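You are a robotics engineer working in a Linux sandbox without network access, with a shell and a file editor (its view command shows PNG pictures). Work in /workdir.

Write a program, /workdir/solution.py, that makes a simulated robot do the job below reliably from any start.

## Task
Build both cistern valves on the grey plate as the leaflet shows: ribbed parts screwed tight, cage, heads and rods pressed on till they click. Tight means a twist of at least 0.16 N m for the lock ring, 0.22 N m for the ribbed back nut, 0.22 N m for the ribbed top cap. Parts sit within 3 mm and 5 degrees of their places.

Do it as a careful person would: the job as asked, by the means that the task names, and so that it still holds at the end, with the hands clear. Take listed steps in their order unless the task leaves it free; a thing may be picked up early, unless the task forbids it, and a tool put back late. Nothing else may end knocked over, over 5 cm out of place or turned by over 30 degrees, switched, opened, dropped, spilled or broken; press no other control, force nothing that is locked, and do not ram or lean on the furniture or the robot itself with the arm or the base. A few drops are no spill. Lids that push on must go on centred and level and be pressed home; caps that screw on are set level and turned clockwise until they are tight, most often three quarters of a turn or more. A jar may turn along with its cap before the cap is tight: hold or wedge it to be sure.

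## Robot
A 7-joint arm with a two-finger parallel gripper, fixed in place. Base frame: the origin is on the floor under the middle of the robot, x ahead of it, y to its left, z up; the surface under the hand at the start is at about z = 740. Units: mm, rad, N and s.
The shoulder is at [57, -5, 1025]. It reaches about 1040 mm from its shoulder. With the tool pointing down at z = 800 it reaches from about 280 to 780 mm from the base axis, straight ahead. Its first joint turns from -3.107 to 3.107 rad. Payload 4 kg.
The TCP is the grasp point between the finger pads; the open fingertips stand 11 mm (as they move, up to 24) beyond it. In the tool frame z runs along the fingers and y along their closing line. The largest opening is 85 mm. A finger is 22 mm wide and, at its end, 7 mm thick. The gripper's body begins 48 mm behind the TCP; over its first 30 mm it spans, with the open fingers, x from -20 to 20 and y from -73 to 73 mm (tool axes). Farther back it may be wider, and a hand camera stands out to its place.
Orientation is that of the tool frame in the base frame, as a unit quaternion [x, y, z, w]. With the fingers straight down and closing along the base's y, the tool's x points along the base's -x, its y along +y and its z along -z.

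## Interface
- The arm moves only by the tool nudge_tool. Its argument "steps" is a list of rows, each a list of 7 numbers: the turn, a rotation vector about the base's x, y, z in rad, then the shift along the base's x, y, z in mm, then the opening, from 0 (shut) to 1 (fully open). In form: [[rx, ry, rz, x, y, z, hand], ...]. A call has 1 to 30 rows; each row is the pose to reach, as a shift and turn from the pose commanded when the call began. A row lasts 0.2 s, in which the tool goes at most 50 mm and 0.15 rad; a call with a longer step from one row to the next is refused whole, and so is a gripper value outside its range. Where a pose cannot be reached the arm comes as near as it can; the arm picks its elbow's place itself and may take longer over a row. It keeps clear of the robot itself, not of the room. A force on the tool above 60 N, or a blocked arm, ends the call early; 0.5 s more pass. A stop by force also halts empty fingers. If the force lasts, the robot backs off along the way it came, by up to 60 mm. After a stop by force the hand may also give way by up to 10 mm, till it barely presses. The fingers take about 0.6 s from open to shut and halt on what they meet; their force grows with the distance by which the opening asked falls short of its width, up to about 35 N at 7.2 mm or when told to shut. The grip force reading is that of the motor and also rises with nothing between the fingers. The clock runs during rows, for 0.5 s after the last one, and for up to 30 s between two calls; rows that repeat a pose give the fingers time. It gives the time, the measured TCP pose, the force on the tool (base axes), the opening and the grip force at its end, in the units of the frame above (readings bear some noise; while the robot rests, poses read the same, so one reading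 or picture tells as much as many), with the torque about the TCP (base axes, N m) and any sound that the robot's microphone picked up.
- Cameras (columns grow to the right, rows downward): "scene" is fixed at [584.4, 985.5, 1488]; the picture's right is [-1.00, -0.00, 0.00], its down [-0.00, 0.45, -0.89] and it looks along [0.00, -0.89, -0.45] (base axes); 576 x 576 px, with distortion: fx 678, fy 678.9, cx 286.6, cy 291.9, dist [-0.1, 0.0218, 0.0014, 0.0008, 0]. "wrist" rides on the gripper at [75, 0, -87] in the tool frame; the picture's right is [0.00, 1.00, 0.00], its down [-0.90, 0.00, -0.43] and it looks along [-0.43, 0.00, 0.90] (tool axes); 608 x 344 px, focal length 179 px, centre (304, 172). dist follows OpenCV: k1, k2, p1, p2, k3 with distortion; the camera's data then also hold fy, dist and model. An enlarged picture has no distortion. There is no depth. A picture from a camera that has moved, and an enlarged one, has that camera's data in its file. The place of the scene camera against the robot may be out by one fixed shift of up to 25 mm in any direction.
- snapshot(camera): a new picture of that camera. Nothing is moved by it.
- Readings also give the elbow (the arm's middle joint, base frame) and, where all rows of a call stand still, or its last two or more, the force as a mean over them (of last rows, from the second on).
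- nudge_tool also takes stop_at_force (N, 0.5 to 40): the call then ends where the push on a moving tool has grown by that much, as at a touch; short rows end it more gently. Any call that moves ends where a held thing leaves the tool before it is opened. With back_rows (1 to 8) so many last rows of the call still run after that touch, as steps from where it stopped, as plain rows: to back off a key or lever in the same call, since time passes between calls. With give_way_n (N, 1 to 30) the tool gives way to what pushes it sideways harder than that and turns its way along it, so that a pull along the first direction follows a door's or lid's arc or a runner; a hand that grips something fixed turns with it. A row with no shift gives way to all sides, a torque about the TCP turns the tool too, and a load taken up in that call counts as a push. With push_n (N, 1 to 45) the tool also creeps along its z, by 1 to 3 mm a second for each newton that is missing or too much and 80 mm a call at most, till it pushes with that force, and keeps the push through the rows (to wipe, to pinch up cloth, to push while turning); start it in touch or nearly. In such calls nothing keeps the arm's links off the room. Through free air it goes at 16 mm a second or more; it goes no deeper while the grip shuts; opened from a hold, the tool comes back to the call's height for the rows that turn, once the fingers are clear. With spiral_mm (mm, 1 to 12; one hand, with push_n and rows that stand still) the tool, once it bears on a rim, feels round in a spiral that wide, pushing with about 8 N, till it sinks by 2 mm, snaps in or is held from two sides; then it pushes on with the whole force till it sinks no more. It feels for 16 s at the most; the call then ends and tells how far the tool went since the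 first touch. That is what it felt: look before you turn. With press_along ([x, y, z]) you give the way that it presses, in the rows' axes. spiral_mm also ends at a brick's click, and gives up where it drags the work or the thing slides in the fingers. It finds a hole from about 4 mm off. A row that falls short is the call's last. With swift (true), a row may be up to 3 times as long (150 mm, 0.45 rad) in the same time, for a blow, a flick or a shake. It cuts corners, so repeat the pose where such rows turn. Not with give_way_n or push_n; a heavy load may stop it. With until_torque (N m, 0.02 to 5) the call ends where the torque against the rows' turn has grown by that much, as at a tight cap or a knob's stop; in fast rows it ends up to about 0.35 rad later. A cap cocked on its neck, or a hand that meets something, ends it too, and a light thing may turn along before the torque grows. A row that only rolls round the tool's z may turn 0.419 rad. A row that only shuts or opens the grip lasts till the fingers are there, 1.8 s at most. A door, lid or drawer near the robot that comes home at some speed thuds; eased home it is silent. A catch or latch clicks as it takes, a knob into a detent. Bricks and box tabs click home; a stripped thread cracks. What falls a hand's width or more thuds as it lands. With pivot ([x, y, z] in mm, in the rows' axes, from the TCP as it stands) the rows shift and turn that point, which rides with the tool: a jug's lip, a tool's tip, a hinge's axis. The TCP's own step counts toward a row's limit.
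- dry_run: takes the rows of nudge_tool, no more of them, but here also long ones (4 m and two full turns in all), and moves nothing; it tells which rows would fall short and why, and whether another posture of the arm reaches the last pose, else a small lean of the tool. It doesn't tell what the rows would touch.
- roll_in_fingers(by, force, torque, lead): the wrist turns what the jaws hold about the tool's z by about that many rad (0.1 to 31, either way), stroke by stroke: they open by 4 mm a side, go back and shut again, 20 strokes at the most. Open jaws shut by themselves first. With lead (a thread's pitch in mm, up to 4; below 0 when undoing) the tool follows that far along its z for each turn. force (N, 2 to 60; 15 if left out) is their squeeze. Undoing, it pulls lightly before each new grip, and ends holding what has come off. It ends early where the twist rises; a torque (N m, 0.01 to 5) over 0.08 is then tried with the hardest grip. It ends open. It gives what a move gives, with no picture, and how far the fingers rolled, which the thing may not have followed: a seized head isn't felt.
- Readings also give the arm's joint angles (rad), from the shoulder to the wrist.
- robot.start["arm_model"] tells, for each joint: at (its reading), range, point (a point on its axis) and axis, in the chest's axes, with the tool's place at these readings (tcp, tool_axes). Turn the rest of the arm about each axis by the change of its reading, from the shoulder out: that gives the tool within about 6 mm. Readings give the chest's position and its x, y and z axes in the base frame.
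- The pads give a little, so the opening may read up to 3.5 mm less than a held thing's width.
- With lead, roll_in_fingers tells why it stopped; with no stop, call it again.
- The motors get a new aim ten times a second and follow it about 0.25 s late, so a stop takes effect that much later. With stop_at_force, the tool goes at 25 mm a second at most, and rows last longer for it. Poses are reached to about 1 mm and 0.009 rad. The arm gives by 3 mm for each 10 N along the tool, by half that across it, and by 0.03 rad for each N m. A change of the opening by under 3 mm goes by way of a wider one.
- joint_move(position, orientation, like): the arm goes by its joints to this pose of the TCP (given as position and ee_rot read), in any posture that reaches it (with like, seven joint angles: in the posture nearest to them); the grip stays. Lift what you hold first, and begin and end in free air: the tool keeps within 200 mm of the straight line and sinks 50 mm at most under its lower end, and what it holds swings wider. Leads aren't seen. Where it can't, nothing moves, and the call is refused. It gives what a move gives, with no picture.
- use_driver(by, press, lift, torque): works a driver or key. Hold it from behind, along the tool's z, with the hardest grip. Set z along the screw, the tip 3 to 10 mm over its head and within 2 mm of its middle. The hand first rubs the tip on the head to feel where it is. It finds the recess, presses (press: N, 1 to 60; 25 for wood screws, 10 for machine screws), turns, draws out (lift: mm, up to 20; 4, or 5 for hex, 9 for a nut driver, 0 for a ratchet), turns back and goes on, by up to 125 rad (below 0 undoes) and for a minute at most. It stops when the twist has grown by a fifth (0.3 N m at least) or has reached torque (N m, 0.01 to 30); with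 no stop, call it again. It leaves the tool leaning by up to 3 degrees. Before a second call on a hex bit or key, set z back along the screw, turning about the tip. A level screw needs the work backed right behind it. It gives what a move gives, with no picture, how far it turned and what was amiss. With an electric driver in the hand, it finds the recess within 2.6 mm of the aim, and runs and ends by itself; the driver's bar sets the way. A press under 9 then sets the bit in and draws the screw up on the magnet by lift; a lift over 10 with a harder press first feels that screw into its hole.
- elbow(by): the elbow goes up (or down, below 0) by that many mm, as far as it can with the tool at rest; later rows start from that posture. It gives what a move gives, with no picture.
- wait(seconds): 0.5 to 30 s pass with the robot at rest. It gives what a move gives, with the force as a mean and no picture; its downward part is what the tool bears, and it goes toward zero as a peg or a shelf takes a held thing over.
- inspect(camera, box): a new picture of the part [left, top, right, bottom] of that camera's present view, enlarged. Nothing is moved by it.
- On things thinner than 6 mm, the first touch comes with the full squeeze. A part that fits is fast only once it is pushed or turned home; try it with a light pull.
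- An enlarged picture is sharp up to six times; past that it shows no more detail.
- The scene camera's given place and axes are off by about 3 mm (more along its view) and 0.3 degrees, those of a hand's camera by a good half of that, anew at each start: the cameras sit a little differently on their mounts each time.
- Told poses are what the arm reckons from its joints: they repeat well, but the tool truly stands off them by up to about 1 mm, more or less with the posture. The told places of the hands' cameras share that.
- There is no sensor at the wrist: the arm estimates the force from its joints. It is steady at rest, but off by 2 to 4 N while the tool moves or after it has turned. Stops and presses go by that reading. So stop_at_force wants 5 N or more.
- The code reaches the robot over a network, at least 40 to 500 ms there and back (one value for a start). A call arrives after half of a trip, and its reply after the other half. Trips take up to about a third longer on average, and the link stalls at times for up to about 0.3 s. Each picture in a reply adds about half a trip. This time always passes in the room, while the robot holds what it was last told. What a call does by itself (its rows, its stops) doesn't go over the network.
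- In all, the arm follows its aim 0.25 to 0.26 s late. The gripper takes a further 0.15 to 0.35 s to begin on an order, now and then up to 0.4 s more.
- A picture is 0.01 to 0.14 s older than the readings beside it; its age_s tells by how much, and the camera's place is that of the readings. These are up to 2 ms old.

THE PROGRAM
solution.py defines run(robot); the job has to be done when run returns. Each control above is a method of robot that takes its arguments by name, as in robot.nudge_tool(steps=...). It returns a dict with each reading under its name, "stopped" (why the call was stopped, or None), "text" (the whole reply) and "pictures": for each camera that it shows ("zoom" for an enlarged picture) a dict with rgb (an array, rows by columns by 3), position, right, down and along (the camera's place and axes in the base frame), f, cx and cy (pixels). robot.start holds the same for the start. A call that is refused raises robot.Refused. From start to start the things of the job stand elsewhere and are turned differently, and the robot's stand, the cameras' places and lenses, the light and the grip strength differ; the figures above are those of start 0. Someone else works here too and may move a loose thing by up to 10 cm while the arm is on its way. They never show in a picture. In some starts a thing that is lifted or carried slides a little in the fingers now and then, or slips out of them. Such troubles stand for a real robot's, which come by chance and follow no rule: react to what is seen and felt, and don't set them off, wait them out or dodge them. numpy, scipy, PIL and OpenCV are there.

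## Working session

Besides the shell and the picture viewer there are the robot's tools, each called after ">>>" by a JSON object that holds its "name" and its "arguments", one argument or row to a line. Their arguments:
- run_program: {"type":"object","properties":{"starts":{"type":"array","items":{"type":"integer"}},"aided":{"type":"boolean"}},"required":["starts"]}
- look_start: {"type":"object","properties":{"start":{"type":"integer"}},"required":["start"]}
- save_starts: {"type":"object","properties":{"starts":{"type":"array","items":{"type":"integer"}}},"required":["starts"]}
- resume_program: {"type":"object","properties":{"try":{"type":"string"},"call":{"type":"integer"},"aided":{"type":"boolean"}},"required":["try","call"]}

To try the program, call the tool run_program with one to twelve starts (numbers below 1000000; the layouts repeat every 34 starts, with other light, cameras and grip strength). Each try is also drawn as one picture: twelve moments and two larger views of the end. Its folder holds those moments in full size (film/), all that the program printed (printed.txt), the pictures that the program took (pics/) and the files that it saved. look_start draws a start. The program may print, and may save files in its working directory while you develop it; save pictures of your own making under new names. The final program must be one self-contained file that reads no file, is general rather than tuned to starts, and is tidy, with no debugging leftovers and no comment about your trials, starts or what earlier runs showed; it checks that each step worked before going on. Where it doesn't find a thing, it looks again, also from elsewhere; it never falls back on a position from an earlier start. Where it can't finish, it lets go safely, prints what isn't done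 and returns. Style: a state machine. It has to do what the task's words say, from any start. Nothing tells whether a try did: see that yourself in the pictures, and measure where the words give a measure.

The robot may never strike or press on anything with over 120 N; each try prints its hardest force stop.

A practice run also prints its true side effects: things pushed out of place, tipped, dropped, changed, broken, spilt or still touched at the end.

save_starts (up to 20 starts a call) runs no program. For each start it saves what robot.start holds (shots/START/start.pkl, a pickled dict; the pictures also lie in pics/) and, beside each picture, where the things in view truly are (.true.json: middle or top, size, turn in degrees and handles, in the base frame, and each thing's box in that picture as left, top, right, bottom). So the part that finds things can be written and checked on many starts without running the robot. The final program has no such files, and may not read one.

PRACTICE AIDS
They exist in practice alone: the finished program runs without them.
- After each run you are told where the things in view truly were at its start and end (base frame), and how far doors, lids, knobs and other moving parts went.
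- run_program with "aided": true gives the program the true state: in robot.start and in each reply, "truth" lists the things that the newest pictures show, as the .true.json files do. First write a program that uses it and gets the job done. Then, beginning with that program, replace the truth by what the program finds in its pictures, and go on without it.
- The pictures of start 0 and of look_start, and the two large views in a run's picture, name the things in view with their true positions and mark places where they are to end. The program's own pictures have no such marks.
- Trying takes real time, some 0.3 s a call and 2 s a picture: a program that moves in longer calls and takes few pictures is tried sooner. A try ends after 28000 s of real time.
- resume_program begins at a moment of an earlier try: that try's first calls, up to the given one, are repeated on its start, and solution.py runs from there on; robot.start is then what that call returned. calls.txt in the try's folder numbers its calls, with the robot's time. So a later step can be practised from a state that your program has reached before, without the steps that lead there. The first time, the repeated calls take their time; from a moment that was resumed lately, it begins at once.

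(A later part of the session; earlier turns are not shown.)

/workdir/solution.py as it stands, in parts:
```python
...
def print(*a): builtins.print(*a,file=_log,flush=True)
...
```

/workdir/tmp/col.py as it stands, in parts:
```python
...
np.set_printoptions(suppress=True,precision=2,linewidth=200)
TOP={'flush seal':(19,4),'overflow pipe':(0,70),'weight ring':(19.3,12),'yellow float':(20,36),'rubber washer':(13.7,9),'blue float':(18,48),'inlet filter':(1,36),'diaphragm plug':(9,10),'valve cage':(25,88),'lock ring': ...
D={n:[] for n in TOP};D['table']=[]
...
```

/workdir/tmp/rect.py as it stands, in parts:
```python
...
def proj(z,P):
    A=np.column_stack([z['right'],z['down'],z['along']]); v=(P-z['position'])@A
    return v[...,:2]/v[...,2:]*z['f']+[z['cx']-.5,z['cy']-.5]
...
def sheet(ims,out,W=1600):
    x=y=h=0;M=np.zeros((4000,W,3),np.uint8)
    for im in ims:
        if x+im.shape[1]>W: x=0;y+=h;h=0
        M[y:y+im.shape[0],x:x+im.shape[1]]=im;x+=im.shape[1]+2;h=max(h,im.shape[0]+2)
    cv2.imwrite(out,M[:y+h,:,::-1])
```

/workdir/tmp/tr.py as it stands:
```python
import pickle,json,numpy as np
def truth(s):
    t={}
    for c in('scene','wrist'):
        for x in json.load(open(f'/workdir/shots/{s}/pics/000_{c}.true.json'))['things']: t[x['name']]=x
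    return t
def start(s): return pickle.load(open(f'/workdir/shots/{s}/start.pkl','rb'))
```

```bash
cd /workdir; mkdir -p src
cat > src/1_model.py <<'E'
"""Builds the flush valve and the fill valve of a cistern set on their plate.

All places come from the wrist camera. Lengths are in mm, angles in rad.
"""
from dataclasses import dataclass, field
from functools import cached_property, lru_cache

import cv2
import numpy as np
from scipy import ndimage
from scipy.spatial.transform import Rotation

TABLE = 740.0
SHOULDER = np.array([60.0, 0.0, 1025.0])
UP = np.array([0.0, 0.0, 1.0])


# ---------------------------------------------------------------- geometry

def unit(v):
    return v / (np.linalg.norm(v, axis=-1, keepdims=True) + 1e-12)


def turn(vector):
    return Rotation.from_rotvec(vector).as_matrix()


def turn_vector(matrix):
    return Rotation.from_matrix(matrix).as_rotvec()


def wrap(angle):
    return (angle + np.pi) % (2 * np.pi) - np.pi


def heading(azimuth):
    return np.array([np.cos(azimuth), np.sin(azimuth), 0.0])


def azimuth_of(v):
    return np.arctan2(v[1], v[0])


def bearing(point):
    return azimuth_of(point - SHOULDER)


def apart(a, b):
    """Distance as seen from above."""
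    return np.hypot(a[0] - b[0], a[1] - b[1])


def at_height(point, height):
    """The point straight above or below, that high over the table."""
    return np.array([point[0], point[1], TABLE + height])


@dataclass
class Pose:
    p: np.ndarray
    R: np.ndarray = field(default_factory=lambda: np.eye(3))

    def __matmul__(self, other):
        return Pose(self.apply(other.p), self.R @ other.R)

    def apply(self, points):
        return points @ self.R.T + self.p

    def inverse(self):
        return Pose(-self.p @ self.R, self.R.T)

    def shifted(self, by):
        return Pose(self.p + by, self.R)

    def turned(self, vector, about):
        R = turn(vector)
        return Pose(about + R @ (self.p - about), R @ self.R)

    @property
    def lean(self):
        return np.arccos(np.clip(self.R[2, 2], -1, 1))


class Shape:
    """Turned solids, each a closed outline of (radius, height) corners."""
    CELL = 0.1

    def __init__(self, *outlines, offsets=(0, 0, 0)):
        self.solids = []
        for offset, outline in zip(offsets, outlines):
            outline = np.array(outline, float)
            cols, rows = (outline.max(0) / self.CELL).astype(int)
            cut = np.zeros((rows + 12, cols + 6), np.uint8)
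            cv2.fillPoly(cut, [np.round(outline / self.CELL + [0, 5]).astype(np.int32)], 1)
            cut = cv2.erode(cut, np.ones((5, 5), np.uint8)) > 0
            self.solids.append((np.array([offset, 0.0, 0.0]), outline, cut))
        self.corners = np.vstack(outlines)
        self.radius, self.height = self.corners.max(0)
        self.middle = UP * self.height / 2
        self.extent = np.hypot(self.radius, self.height / 2)

    def hides(self, points, eye):
        steps = np.r_[0.3:4:0.4, 4:2 * self.extent:1.5]
        rays = points[:, None] + unit(eye - points)[:, None] * steps[:, None]
        hidden = np.zeros(len(points), bool)
        for offset, _, cut in self.solids:
            r = np.hypot(rays[..., 0] - offset[0], rays[..., 1]) / self.CELL + 0.5
            z = np.clip(rays[..., 2] / self.CELL + 5.5, 0, cut.shape[0] - 1)
            hidden |= cut[z.astype(int), np.minimum(r, cut.shape[1] - 1).astype(int)].any(1)
        return hidden

    def edges(self, eye, gap):
        """Points and tangents of the rims and flanks that show from the eye."""
        points, tangents = [], []
        for offset, outline, _ in self.solids:
            far, facing = apart(eye, offset), azimuth_of(eye - offset)
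            for (r, z), (r_next, z_next) in zip(outline, np.roll(outline, -1, 0)):
                if r == 0:
                    continue
                a = facing + np.linspace(0, 2 * np.pi, 2 * int(np.pi * r / gap + 4), endpoint=False)
                points.append(offset + np.c_[r * np.cos(a), r * np.sin(a), z + 0 * a])
                tangents.append(np.c_[-np.sin(a), np.cos(a), 0 * a])
                if r_next == r and z_next > z + 2 and far > 1.2 * r:
                    line = np.arange(z + gap / 2, z_next, gap)[:, None] * UP
                    for side in (-1, 1):
                        points.append(offset + line + r * heading(facing + side * np.arccos(r / far)))
                        tangents.append(0 * line + UP)
        points, tangents = np.vstack(points), np.vstack(tangents)
        shown = ~self.hides(points, eye)
        return points[shown], tangents[shown]

    @cached_property
    def facets(self):
        a = np.linspace(0, 2 * np.pi, 17)
        facets = []
        for offset, outline, _ in self.solids:
            r, z = outline[:, :1], outline[:, 1:]
            rims = offset + np.stack([r * np.cos(a), r * np.sin(a), z + 0 * a], -1)
            above = np.roll(rims, -1, 0)
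            corners = [rims[:, :-1], rims[:, 1:], above[:, 1:], above[:, :-1]]
            facets.append(np.stack(corners, 2).reshape(-1, 4, 3))
        return np.vstack(facets)


# ---------------------------------------------------------------- the valve set

def tube(inner, outer, height):
    return [(inner, 0.5), (outer, 0.7), (outer, height - 0.7), (inner, height - 0.7)]


SEAT = Shape([(0, 11), (34, 11), (34, 22), (26, 22), (26, 30), (21, 31), (9, 31), (7, 31),
              (7, 81.5), (0, 83)])
STEM = Shape([(0, 11), (20, 11), (20, 16), (0, 16)],
             [(0, 16), (9, 16), (9, 105), (9, 127.3), (6, 127.3), (6, 100), (0, 100)])
ROD = Shape([(0, 0), (3.5, 1), (3.5, 44), (7, 44.2), (7, 55.4), (0, 56)])
SOCKET = [(4, 24), (7.5, 24), (7.5, 35.3), (4, 35.3)]
SOCKET_OFFSET = 13.0
VALVE_SPACING = 106.0


@dataclass(eq=False)
class Part:
    name: str
    colour: str
    shape: Shape
    valve: str
    width: float = 0        # where the fingers hold it
    tips: float = 0         # height of the fingertips over its foot
    entry: float = 0        # height of its foot over the table as it meets its guide
    home: float = 0         # the same once it is in place
    fixing: str = "loose"   # loose, click or screw
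    torque: float = 0       # N m that count as tight
    pose: Pose = None
    fitted: bool = False

    @property
    def middle(self):
        return self.pose.apply(self.shape.middle)


def valve_set():
    """The parts in the leaflet's order."""
    seal = Shape([(7.5, 0.5), (25, 0.7), (25, 3.3), (12, 4), (12, 13.3), (7.5, 13.3)])
    nut = Shape([(10.5, 0.5), (20.3, 0.7), (20.3, 12.5), (18, 13), (18, 15.4), (10.5, 15.4)])
    pipe = Shape([(12.4, 0.5), (23, 0.7), (23, 3.3), (15, 4), (15, 134.5), (12.4, 134.5)])
    strainer = Shape([(0, 0), (5.4, 0.7), (5.4, 36.3), (0, 37)])
    inlet = Shape([(0, 0), (14, 0.7), (14, 34), (18.7, 36), (18.7, 47.4), (14.2, 48.4),
                   (14.2, 39), (0, 39)])
    cage = Shape(tube(26.6, 30, 14),
                 [(15.6, 80), (30, 79.8), (30, 87.4), (20, 88.5), (20, 98), (20.9, 99.7),
                  (20.9, 110.7), (15.6, 111.4)])
    plug = Shape([(0, 0), (13.8, 0.7), (13.8, 9), (6, 10), (6, 22), (0, 23)])
    lock = Shape([(21.5, 0.5), (26, 0.7), (26, 18.4), (15.6, 18.4), (15.6, 16), (21.5, 16)])
    cap = Shape([(19.2, 0.5), (24, 0.7), (24, 16.2), (7, 16.2), (7, 14), (19.2, 14)])
    head = Shape([(0, 0), (19.7, 0.7), (19.7, 15), (24.5, 15), (24.5, 23.2), (0, 24)],
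                 SOCKET, SOCKET, offsets=(0, SOCKET_OFFSET, -SOCKET_OFFSET))
    return [
        Part("rubber washer", "black", Shape(tube(10.6, 17, 9)), "fill", 34, 2, 128, 16),
        Part("flush seal", "red", seal, "flush", 24, 5.5, 83, 30),
        Part("ribbed back nut", "white", nut, "fill", 41, 2.5, 128, 25, "screw", 0.22),
        Part("overflow pipe", "white", pipe, "flush", 30, 105, 83, 44),
        Part("blue float", "blue", Shape(tube(9.7, 25, 48)), "fill", 50, 24, 128, 41),
        Part("weight ring", "steel", Shape(tube(15.6, 23, 12)), "flush", 46, 2.5, 179, 48),
        Part("inlet filter", "yellow", strainer, "fill", 11, 24, 128, 100),
        Part("yellow float", "yellow", Shape(tube(15.6, 24.5, 36)), "flush", 49, 20, 179, 60),
        Part("inlet head", "white", inlet, "fill", 37, 28, 128, 105, "click"),
        Part("valve cage", "white", cage, "flush", 41, 92, 179, 22, "click"),
        Part("diaphragm plug", "red", plug, "fill", 12, 12.5, 154, 144),
        Part("lock ring", "blue", lock, "flush", 52, 3, 179, 118, "screw", 0.16),
        Part("ribbed top cap", "black", cap, "fill", 48, 3, 154, 140, "screw", 0.22),
        Part("rod head", "grey", head, "flush", 49, 8, 179, 164, "click"),
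        Part("green push rod", "green", ROD, "flush", 14, 38, 200, 188, "click"),
        Part("orange push rod", "orange", ROD, "flush", 14, 38, 200, 188, "click"),
    ]


# ---------------------------------------------------------------- the hand

FULL_OPENING = 85.2
PALM = 48.0
CAMERA = Pose(np.array([75.5, 0.0, -87.5]),
              np.array([[0, -0.903, -0.43], [1, 0, 0], [0, -0.43, 0.903]]))


def tool_axes(azimuth, tilt=0.0):
    """The camera side faces the azimuth; with tilt the fingers lean that way too."""
    x = np.cos(tilt) * heading(azimuth) + np.sin(tilt) * UP
    z = np.sin(tilt) * heading(azimuth) - np.cos(tilt) * UP
    return np.column_stack([x, np.cross(z, x), z])


def tip_reach(opening):
    """How far the fingertips stand beyond the TCP: they swing forward as they shut."""
    return np.sqrt(57.5 ** 2 - (opening / 2 - 5.7) ** 2) - 33


def hand_boxes(opening):
    """The hand as boxes in the tool frame: low corner, high corner."""
    tip, pad = tip_reach(opening), opening / 2
    knuckle = max(pad + 32, 68)
    finger = [((-11, pad, tip - 19), (11, pad + 10, tip)),
              ((-11, pad, tip - 36), (11, pad + 14, tip - 19)),
              ((-19, pad, tip - 55), (19, pad + 34, tip - 36)),
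              ((-19, pad, -92), (19, knuckle, tip - 55))]
    other = [((lo[0], -hi[1], lo[2]), (hi[0], -lo[1], hi[2])) for lo, hi in finger]
    body = [((-19, -43, -92), (19, 43, -PALM)),
            ((-40, -40, -310), (40, 40, -92)),
            ((-57, -22, -120), (-38, 22, -80)),
            ((64, -14, -114), (98, 14, -78)),
            ((38, -47, -162), (82, 47, -134))]
    return np.array(finger + other + body, float)


@lru_cache(64)
def hand_points(opening):
    """Points on the hand's skin, closest together at the fingertips."""
    points = []
    for lo, hi in hand_boxes(opening):
        gap = 5.5 if hi[2] > -12 else 9 if hi[2] > -85 else 14
        axes = [np.linspace(a, b, int(np.ceil((b - a) / gap)) + 1) for a, b in zip(lo, hi)]
        grid = np.stack(np.meshgrid(*axes), -1).reshape(-1, 3)
        points.append(grid[(grid[:, :2] == lo[:2]).any(1) | (grid == hi).any(1)])
    return np.vstack(points)


E
cat > src/2_vision.py <<'E'
# ---------------------------------------------------------------- pictures

TABLE_COLOUR = np.array([0.331, 0.42, 0.368], np.float32)
HUES = {"red": (0, 14), "orange": (26, 10), "yellow": (48, 11), "green": (138, 20), "blue": (218, 20)}


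def ramp(x, zero, one):
    return np.clip((x - zero) / (one - zero), 0, 1)


def table_colour(rgb):
    """The table's colour in a wide picture, where it is the greenest large area."""
    pixels = cv2.blur(rgb, (5, 5))[::3, ::3].reshape(-1, 3).astype(np.float32)
    pixels = pixels[pixels.min(1) > 30]
    tint = np.log(pixels[:, 1:2] / pixels[:, [0, 2]])
    chosen = tint.sum(1) > np.percentile(tint.sum(1), 88)
    for _ in range(4):
        chosen = np.linalg.norm(tint - np.median(tint[chosen], 0), axis=1) < 0.08
    return np.median(pixels[chosen], 0)


class View:
    """A picture of the wrist camera, with the hand's state as it was taken."""

    def __init__(self, picture, tool, opening, table, mount):
        self.rgb, self.f = picture["rgb"], picture["f"]
        self.centre = np.array([picture["cx"], picture["cy"]]) - 0.5
        self.size = np.array(self.rgb.shape[1::-1])
        axes = np.column_stack([picture[key] for key in ("right", "down", "along")])
        self.told = Pose(np.array(picture["position"], float), turn(turn_vector(axes)))
        self.tool, self.opening, self.table = tool, opening, table
        self.remount(mount)

    def remount(self, mount):
        """Corrects the told camera by the mount's error: a shift and a turn in its own axes."""
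        self.camera = self.told @ Pose(mount[:3], turn(mount[3:]))
        self.eye = self.camera.p

    def project(self, points):
        v = (points - self.eye) @ self.camera.R
        return v[..., :2] / np.maximum(v[..., 2:], 1) * self.f + self.centre

    def ray(self, pixel):
        return unit(self.camera.R @ np.r_[(pixel - self.centre) / self.f, 1])

    def sample(self, image, points):
        pixels = self.project(points).astype(np.float32)
        values = cv2.remap(image, pixels.reshape(len(points), -1, 2), None, cv2.INTER_LINEAR)
        return values.reshape(points.shape[:-1])

    def scale(self, point):
        """Pixels to the mm at that point."""
        return self.f / max((point - self.eye) @ self.camera.R[:, 2], 20)

    @cached_property
    def open(self):
        """1 where the hand doesn't block the view."""
        mask = np.ones(self.size[::-1], np.float32)
        for box in hand_boxes(self.opening)[:9]:
            corners = np.stack(np.meshgrid(*(box + [[-0.7], [0.7]]).T), -1).reshape(-1, 3)
            pixels = np.clip(self.project(self.tool.apply(corners)), -2e4, 2e4)
            cv2.fillConvexPoly(mask, cv2.convexHull(pixels.astype(np.int32)), 0)
        return mask

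    @cached_property
    def colours(self):
        """For each colour, how much each pixel has it, from 0 to 1."""
        rgb = cv2.GaussianBlur(self.rgb.astype(np.float32) + 1, (0, 0), 0.8) * (TABLE_COLOUR / self.table)
        hue, saturation, value = cv2.split(cv2.cvtColor(rgb, cv2.COLOR_RGB2HSV))
        red, green, blue = cv2.split(np.log(rgb))
        greenish = ramp(green - 0.6 * red - 0.4 * blue, 0.07, 0.12) * ramp(abs(hue - 140), 70, 55)
        table = greenish * ramp(saturation, 0.5, 0.4) * self.open
        value = value / (np.median(value[table > 0.5]) if table.mean() > 0.05 else TABLE_COLOUR[1])
        plain = (1 - greenish) * ramp(saturation, 0.35, 0.25)
        vivid = ramp(saturation, 0.36, 0.5) * ramp(value, 0.2, 0.35)
        colours = {name: vivid * ramp(abs((hue - mid + 180) % 360 - 180), half + 4, half - 1)
                   for name, (mid, half) in HUES.items()}
        colours["wood"] = ramp(abs(hue - 30), 16, 12) * ramp(saturation, 0.25, 0.35)
        colours["orange"] *= ramp(saturation, 0.55, 0.72)
        colours["table"] = table * ramp(value, 0.15, 0.25)
        colours["black"] = plain * ramp(value, 0.7, 0.55)
        colours["white"] = plain * ramp(value, 0.55, 1.15)
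        colours["steel"] = plain * ramp(value, 0.4, 0.65)
        colours["grey"] = np.maximum(colours["steel"], colours["green"] + colours["orange"])
        return {name: mask * self.open for name, mask in colours.items()}

    @cached_property
    def gradient(self):
        image = cv2.GaussianBlur(np.sqrt(self.rgb.astype(np.float32) + 8), (0, 0), 0.9)
        gx, gy = cv2.Scharr(image, -1, 1, 0) / 32, cv2.Scharr(image, -1, 0, 1) / 32
        grain = float(np.median(np.linalg.norm(gx, axis=2))) + 0.01
        return gx / grain, gy / grain

    def probe(self, shape, pose, reach):
        """Looks across the shape's edges for edges in the picture, that many mm either way.

        Gives the points, the pixels that each moves across its edge per mm of shift,
        and the offsets and strengths of what was found.
        """
        scale = self.scale(pose.apply(shape.middle))
        points, tangents = shape.edges(pose.inverse().apply(self.eye), max(1.0, 2.5 / scale))
        points, tangents = pose.apply(points), tangents @ pose.R.T
        shown = self.sample(self.open, points) > 0.99
        if shown.sum() < 12:
            return None
        points, tangents = points[shown], tangents[shown]
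        pixels = self.project(points)
        along = unit(self.project(points + 0.1 * tangents) - pixels)
        across = np.c_[-along[:, 1], along[:, 0]]
        span = int(reach * scale) + 3
        steps = np.arange(-span, span + 1)
        lines = (pixels[:, None] + across[:, None] * steps[:, None]).astype(np.float32)
        gx, gy, free = (cv2.remap(g, lines, None, cv2.INTER_LINEAR) for g in (*self.gradient, self.open))
        normal, skew = (np.linalg.norm(gx * d[:, :1, None] + gy * d[:, 1:, None], axis=2)
                        for d in (across, along))
        a, b, c = normal[:, :-2], normal[:, 1:-1], normal[:, 2:]
        peaks = np.maximum(b - 2 * skew[:, 1:-1] - 1, 0) * ((b > a) & (b >= c)) * free[:, 1:-1]
        offsets = steps[1:-1] + np.clip((a - c) / np.minimum(2 * (a + c - 2 * b), -1e-6), -0.5, 0.5)
        slope = np.stack([((self.project(points + 0.01 * e) - pixels) * across).sum(1) * 100
                          for e in np.eye(3)], 1)
        return points, slope, offsets, peaks / (peaks + 3)

    def silhouette(self, shape, pose):
        mask = np.zeros(self.size[::-1], np.uint8)
        for facet in np.clip(16 * self.project(pose.apply(shape.facets)), -3e5, 3e5).astype(np.int32):
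            cv2.fillConvexPoly(mask, facet, 1, cv2.LINE_8, 4)
        return mask


# ---------------------------------------------------------------- fitting shapes

def settle(probes, blurs, stiffness, rest=0.0):
    """The change of parameters that lays the probed edges on those of the pictures.

    A probe is (pixels per parameter, offsets, strengths, pixels per mm). Edges attract
    over each of the blurs (mm) in turn; the stiffness draws the parameters to rest.
    """
    x = np.zeros(len(stiffness))
    for blur in np.repeat(blurs, 4):
        matrix, vector = np.diag(stiffness), stiffness * rest
        for slope, offsets, strengths, scale in probes:
            miss = (offsets - (slope @ x)[:, None]) / max(blur * scale, 0.8)
            weights = strengths * np.exp(-0.5 * miss ** 2)
            matrix = matrix + (slope.T * weights.sum(1)) @ slope
            vector = vector + slope.T @ (weights * offsets).sum(1)
        x = np.linalg.solve(matrix, vector)
    return x


SLIDE = np.eye(6)[:2]
SHIFT = np.eye(6)[:3]
FREE = np.eye(6)


def fit_shape(views, shape, pose, freedom=SLIDE, reaches=(5, 2.5, 1)):
    """Moves the pose onto the pictures' edges; freedom lists the allowed shifts and turns."""
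    for reach in reaches:
        middle, probes = pose.apply(shape.middle), []
        for view in views:
            if found := view.probe(shape, pose, reach):
                points, slope, offsets, strengths = found
                slope = np.c_[slope, np.cross(points - middle, slope) / shape.extent] @ freedom.T
                probes.append((slope, offsets, strengths, view.scale(middle)))
        step = settle(probes, [reach / 2, reach / 4], np.full(len(freedom), 0.5)) @ freedom
        pose = pose.turned(step[3:] / shape.extent, middle).shifted(step[:3])
    return pose


def edge_support(view, shape, pose, blur=0.3):
    """The share of the shape's edges that the picture bears out."""
    found = view.probe(shape, pose, 2 * blur)
    if found is None:
        return 0.0
    miss = found[2] / max(blur * view.scale(pose.p), 1.0)
    return float((found[3] * np.exp(-0.5 * miss ** 2)).max(1).mean())


def likeness(views, part, pose):
    """How well the pictures show that part there, by colour and by edges: 0 to about 1."""
    scores = []
    for view in views:
        if view.sample(view.open, pose.apply(part.shape.facets)).mean() < 0.6:
            continue
        inside = view.silhouette(part.shape, pose)
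        band = 2 * int(3 * view.scale(pose.p) + 1) + 1
        around = cv2.dilate(inside, np.ones((band, band), np.uint8)) - inside
        colour = view.colours[part.colour]
        within, outside = (cv2.mean(colour, m)[0] / (cv2.mean(view.open, m)[0] + 1e-3)
                           for m in (inside, around))
        scores.append(np.sqrt(max(within - 0.7 * outside, 0) * edge_support(view, part.shape, pose)))
    return float(np.sum(scores) / (len(scores) + 0.1))


# ---------------------------------------------------------------- the table from above

class Plan:
    """A grid over the reachable part of the table, filled in from several views."""
    CELL = 3.0
    CORNER = np.array([-240.0, -1110.0])

    def __init__(self, views):
        self.views = views
        x, y = np.meshgrid(np.arange(self.CORNER[0], 1170, self.CELL),
                           np.arange(self.CORNER[1], 1110, self.CELL))
        self.points = np.stack([x, y, TABLE + 0 * x], -1)
        self.range = np.hypot(x - SHOULDER[0], y)
        bare = np.max([view.sample(view.colours["table"], self.points) for view in views], 0) > 0.6
        labels, _ = ndimage.label(ndimage.binary_opening(bare, iterations=2))
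        sizes = np.bincount(labels.ravel(), minlength=2)
        self.bare = (labels > 0) & (sizes[labels] > 0.1 * sizes[1:].max())
        self.top = np.zeros(x.shape, np.uint8)
        if self.bare.any():
            cv2.fillConvexPoly(self.top, cv2.convexHull(cv2.findNonZero(self.bare.astype(np.uint8))), 1)
        left, low, width, depth = cv2.boundingRect(self.top)
        window = np.s_[low:low + depth + 1, left:left + width + 1]
        self.points, self.range, self.bare, self.top = (
            a[window] for a in (self.points, self.range, self.bare, self.top > 0))

    def share(self, colour, height):
        """The share of the views that show this colour at this height."""
        total, count = 0, 0.15
        for view in self.views:
            pixels = view.project(self.points + height * UP).astype(np.float32)
            total = total + cv2.remap(view.colours[colour], pixels, None, cv2.INTER_LINEAR)
            count = count + cv2.remap(view.open, pixels, None, cv2.INTER_LINEAR)
        return total / count

    def spots(self, part, count):
        """The places whose colour best suits the part standing there."""
        corners = part.shape.corners
        score = 0
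        for height in np.linspace(0.25, 0.95, 2 + (part.shape.height > 30)) * part.shape.height:
            near = corners[abs(corners[:, 1] - height) <= abs(corners[:, 1] - height).min() + 3]
            radius = near[:, 0].max()
            reach = np.hypot(*np.mgrid[-16:17, -16:17]) * self.CELL
            disc, halo = reach <= radius, (reach > radius + 4) & (reach < radius + 14)
            kernel = disc / disc.sum() - 0.9 * halo / halo.sum()
            score = score + cv2.filter2D(self.share(part.colour, height) ** 2, -1, kernel)
        score = score * (self.top & (self.range < 1000))
        peaks = np.argwhere((score == ndimage.maximum_filter(score, 11)) & (score > 0.02))
        peaks = peaks[np.argsort(-score[tuple(peaks.T)])][:count]
        return self.points[tuple(peaks.T)]

    def candidates(self, part):
        """(likeness, pose) for the places where the part may stand, best first."""
        found = []
        for spot in self.spots(part, 4 if part.colour in HUES else 12):
            pose = fit_shape(self.views, part.shape, Pose(spot), reaches=(9, 4))
            found.append((likeness(self.views, part, pose), pose))
        return sorted(found, key=lambda item: -item[0])


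E
cd tmp; cat > sv.py <<'E'
import pickle,sys,time,glob
for f in ('1_model','2_vision'): exec(open(f'/workdir/src/{f}.py').read())
from tr import truth,start
from rect import sheet
np.set_printoptions(suppress=True,precision=2,linewidth=200)
def load(s):
    tab=table_colour(start(s)['pictures']['wrist']['rgb'])
    return [View(z,Pose(z['tcp'],z['R']),85,tab,np.zeros(6)) for z in pickle.load(open(f'/workdir/runs/006_start{s}/shots.pkl','rb'))]
if __name__=='__main__':
    res={};ims=[]
    for s in (1,4,6,8,10,13,17,19):
        t=time.time();T=truth(s);V=load(s);pl=Plan(V)
        ims.append((np.stack([pl.share('white',0),pl.bare*.5,pl.share('wood',20)],-1)*255).astype(np.uint8))
        for p in valve_set()+[Part('seat','white',SEAT,'')]:
            c=pl.candidates(p)
            P=T[p.name]['centre'] if p.name in T else c[0][1].p
            good=[x[0] for x in c if apart(x[1].p,P)<6]; bad=[x[0] for x in c if apart(x[1].p,P)>=6]
            res.setdefault(p.name,[]).append('%.2f/%.2f'%(max(good+[0]),max(bad+[0])))
        print(s,P,round(time.time()-t),end='; ')
    print()
    for n in res: print('%-16s'%n,*res[n])
    sheet([cv2.resize(i,None,fx=.8,fy=.8,interpolation=cv2.INTER_AREA) for i in ims],'a.png',1540)
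E
python3 sv.py
```

```text
1 [318.81 531.19 740.  ] 8; 4 [ 387.79 -389.3   740.  ] 8; 6 [ 566.2  -282.82  740.  ] 8; 8 [ 601.44 -175.15  740.  ] 8; 10 [ 530.17 -247.66  740.  ] 8; 13 [234.94 431.74 740.  ] 8; 17 [ 636.04 -208.69  740.  ] 8; 19 [ 865.08 -375.82  740.  ] 8; 
rubber washer    0.56/0.19 0.56/0.24 0.65/0.26 0.45/0.23 0.49/0.19 0.64/0.20 0.51/0.23 0.48/0.20
flush seal       0.72/0.20 0.75/0.23 0.76/0.22 0.69/0.17 0.61/0.17 0.70/0.21 0.69/0.18 0.69/0.20
ribbed back nut  0.68/0.36 0.60/0.33 0.65/0.35 0.66/0.32 0.58/0.29 0.63/0.33 0.59/0.30 0.58/0.32
overflow pipe    0.68/0.23 0.67/0.28 0.73/0.28 0.66/0.24 0.56/0.23 0.66/0.24 0.59/0.25 0.73/0.24
blue float       0.79/0.31 0.65/0.39 0.76/0.44 0.72/0.36 0.71/0.32 0.79/0.39 0.63/0.34 0.66/0.30
weight ring      0.65/0.47 0.64/0.45 0.66/0.44 0.67/0.42 0.67/0.41 0.00/0.45 0.00/0.41 0.64/0.46
inlet filter     0.53/0.37 0.51/0.32 0.48/0.31 0.46/0.33 0.49/0.37 0.40/0.35 0.39/0.25 0.50/0.35
yellow float     0.78/0.04 0.71/0.10 0.79/0.16 0.77/0.12 0.69/0.04 0.72/0.07 0.67/0.03 0.73/0.13
inlet head       0.70/0.23 0.55/0.23 0.65/0.33 0.62/0.21 0.61/0.21 0.67/0.25 0.61/0.24 0.63/0.28
valve cage       0.55/0.19 0.56/0.23 0.56/0.20 0.54/0.19 0.52/0.20 0.52/0.20 0.52/0.17 0.57/0.18
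diaphragm plug   0.66/0.30 0.65/0.30 0.69/0.26 0.61/0.29 0.60/0.24 0.72/0.28 0.59/0.26 0.58/0.29
lock ring        0.67/0.32 0.75/0.29 0.78/0.38 0.73/0.30 0.68/0.31 0.72/0.37 0.74/0.28 0.64/0.32
ribbed top cap   0.70/0.23 0.61/0.26 0.68/0.24 0.61/0.23 0.48/0.22 0.57/0.25 0.58/0.24 0.63/0.17
rod head         0.45/0.34 0.42/0.32 0.42/0.32 0.42/0.27 0.47/0.29 0.49/0.35 0.38/0.29 0.44/0.33
green push rod   0.52/0.09 0.59/0.30 0.51/0.15 0.43/0.13 0.46/0.13 0.62/0.28 0.43/0.15 0.51/0.12
orange push rod  0.40/0.07 0.36/0.13 0.56/0.07 0.54/0.07 0.00/0.18 0.57/0.15 0.39/0.14 0.48/0.11
seat             0.50/0.23 0.47/0.21 0.48/0.23 0.47/0.22 0.46/0.21 0.24/0.22 0.41/0.21 0.24/0.22
```

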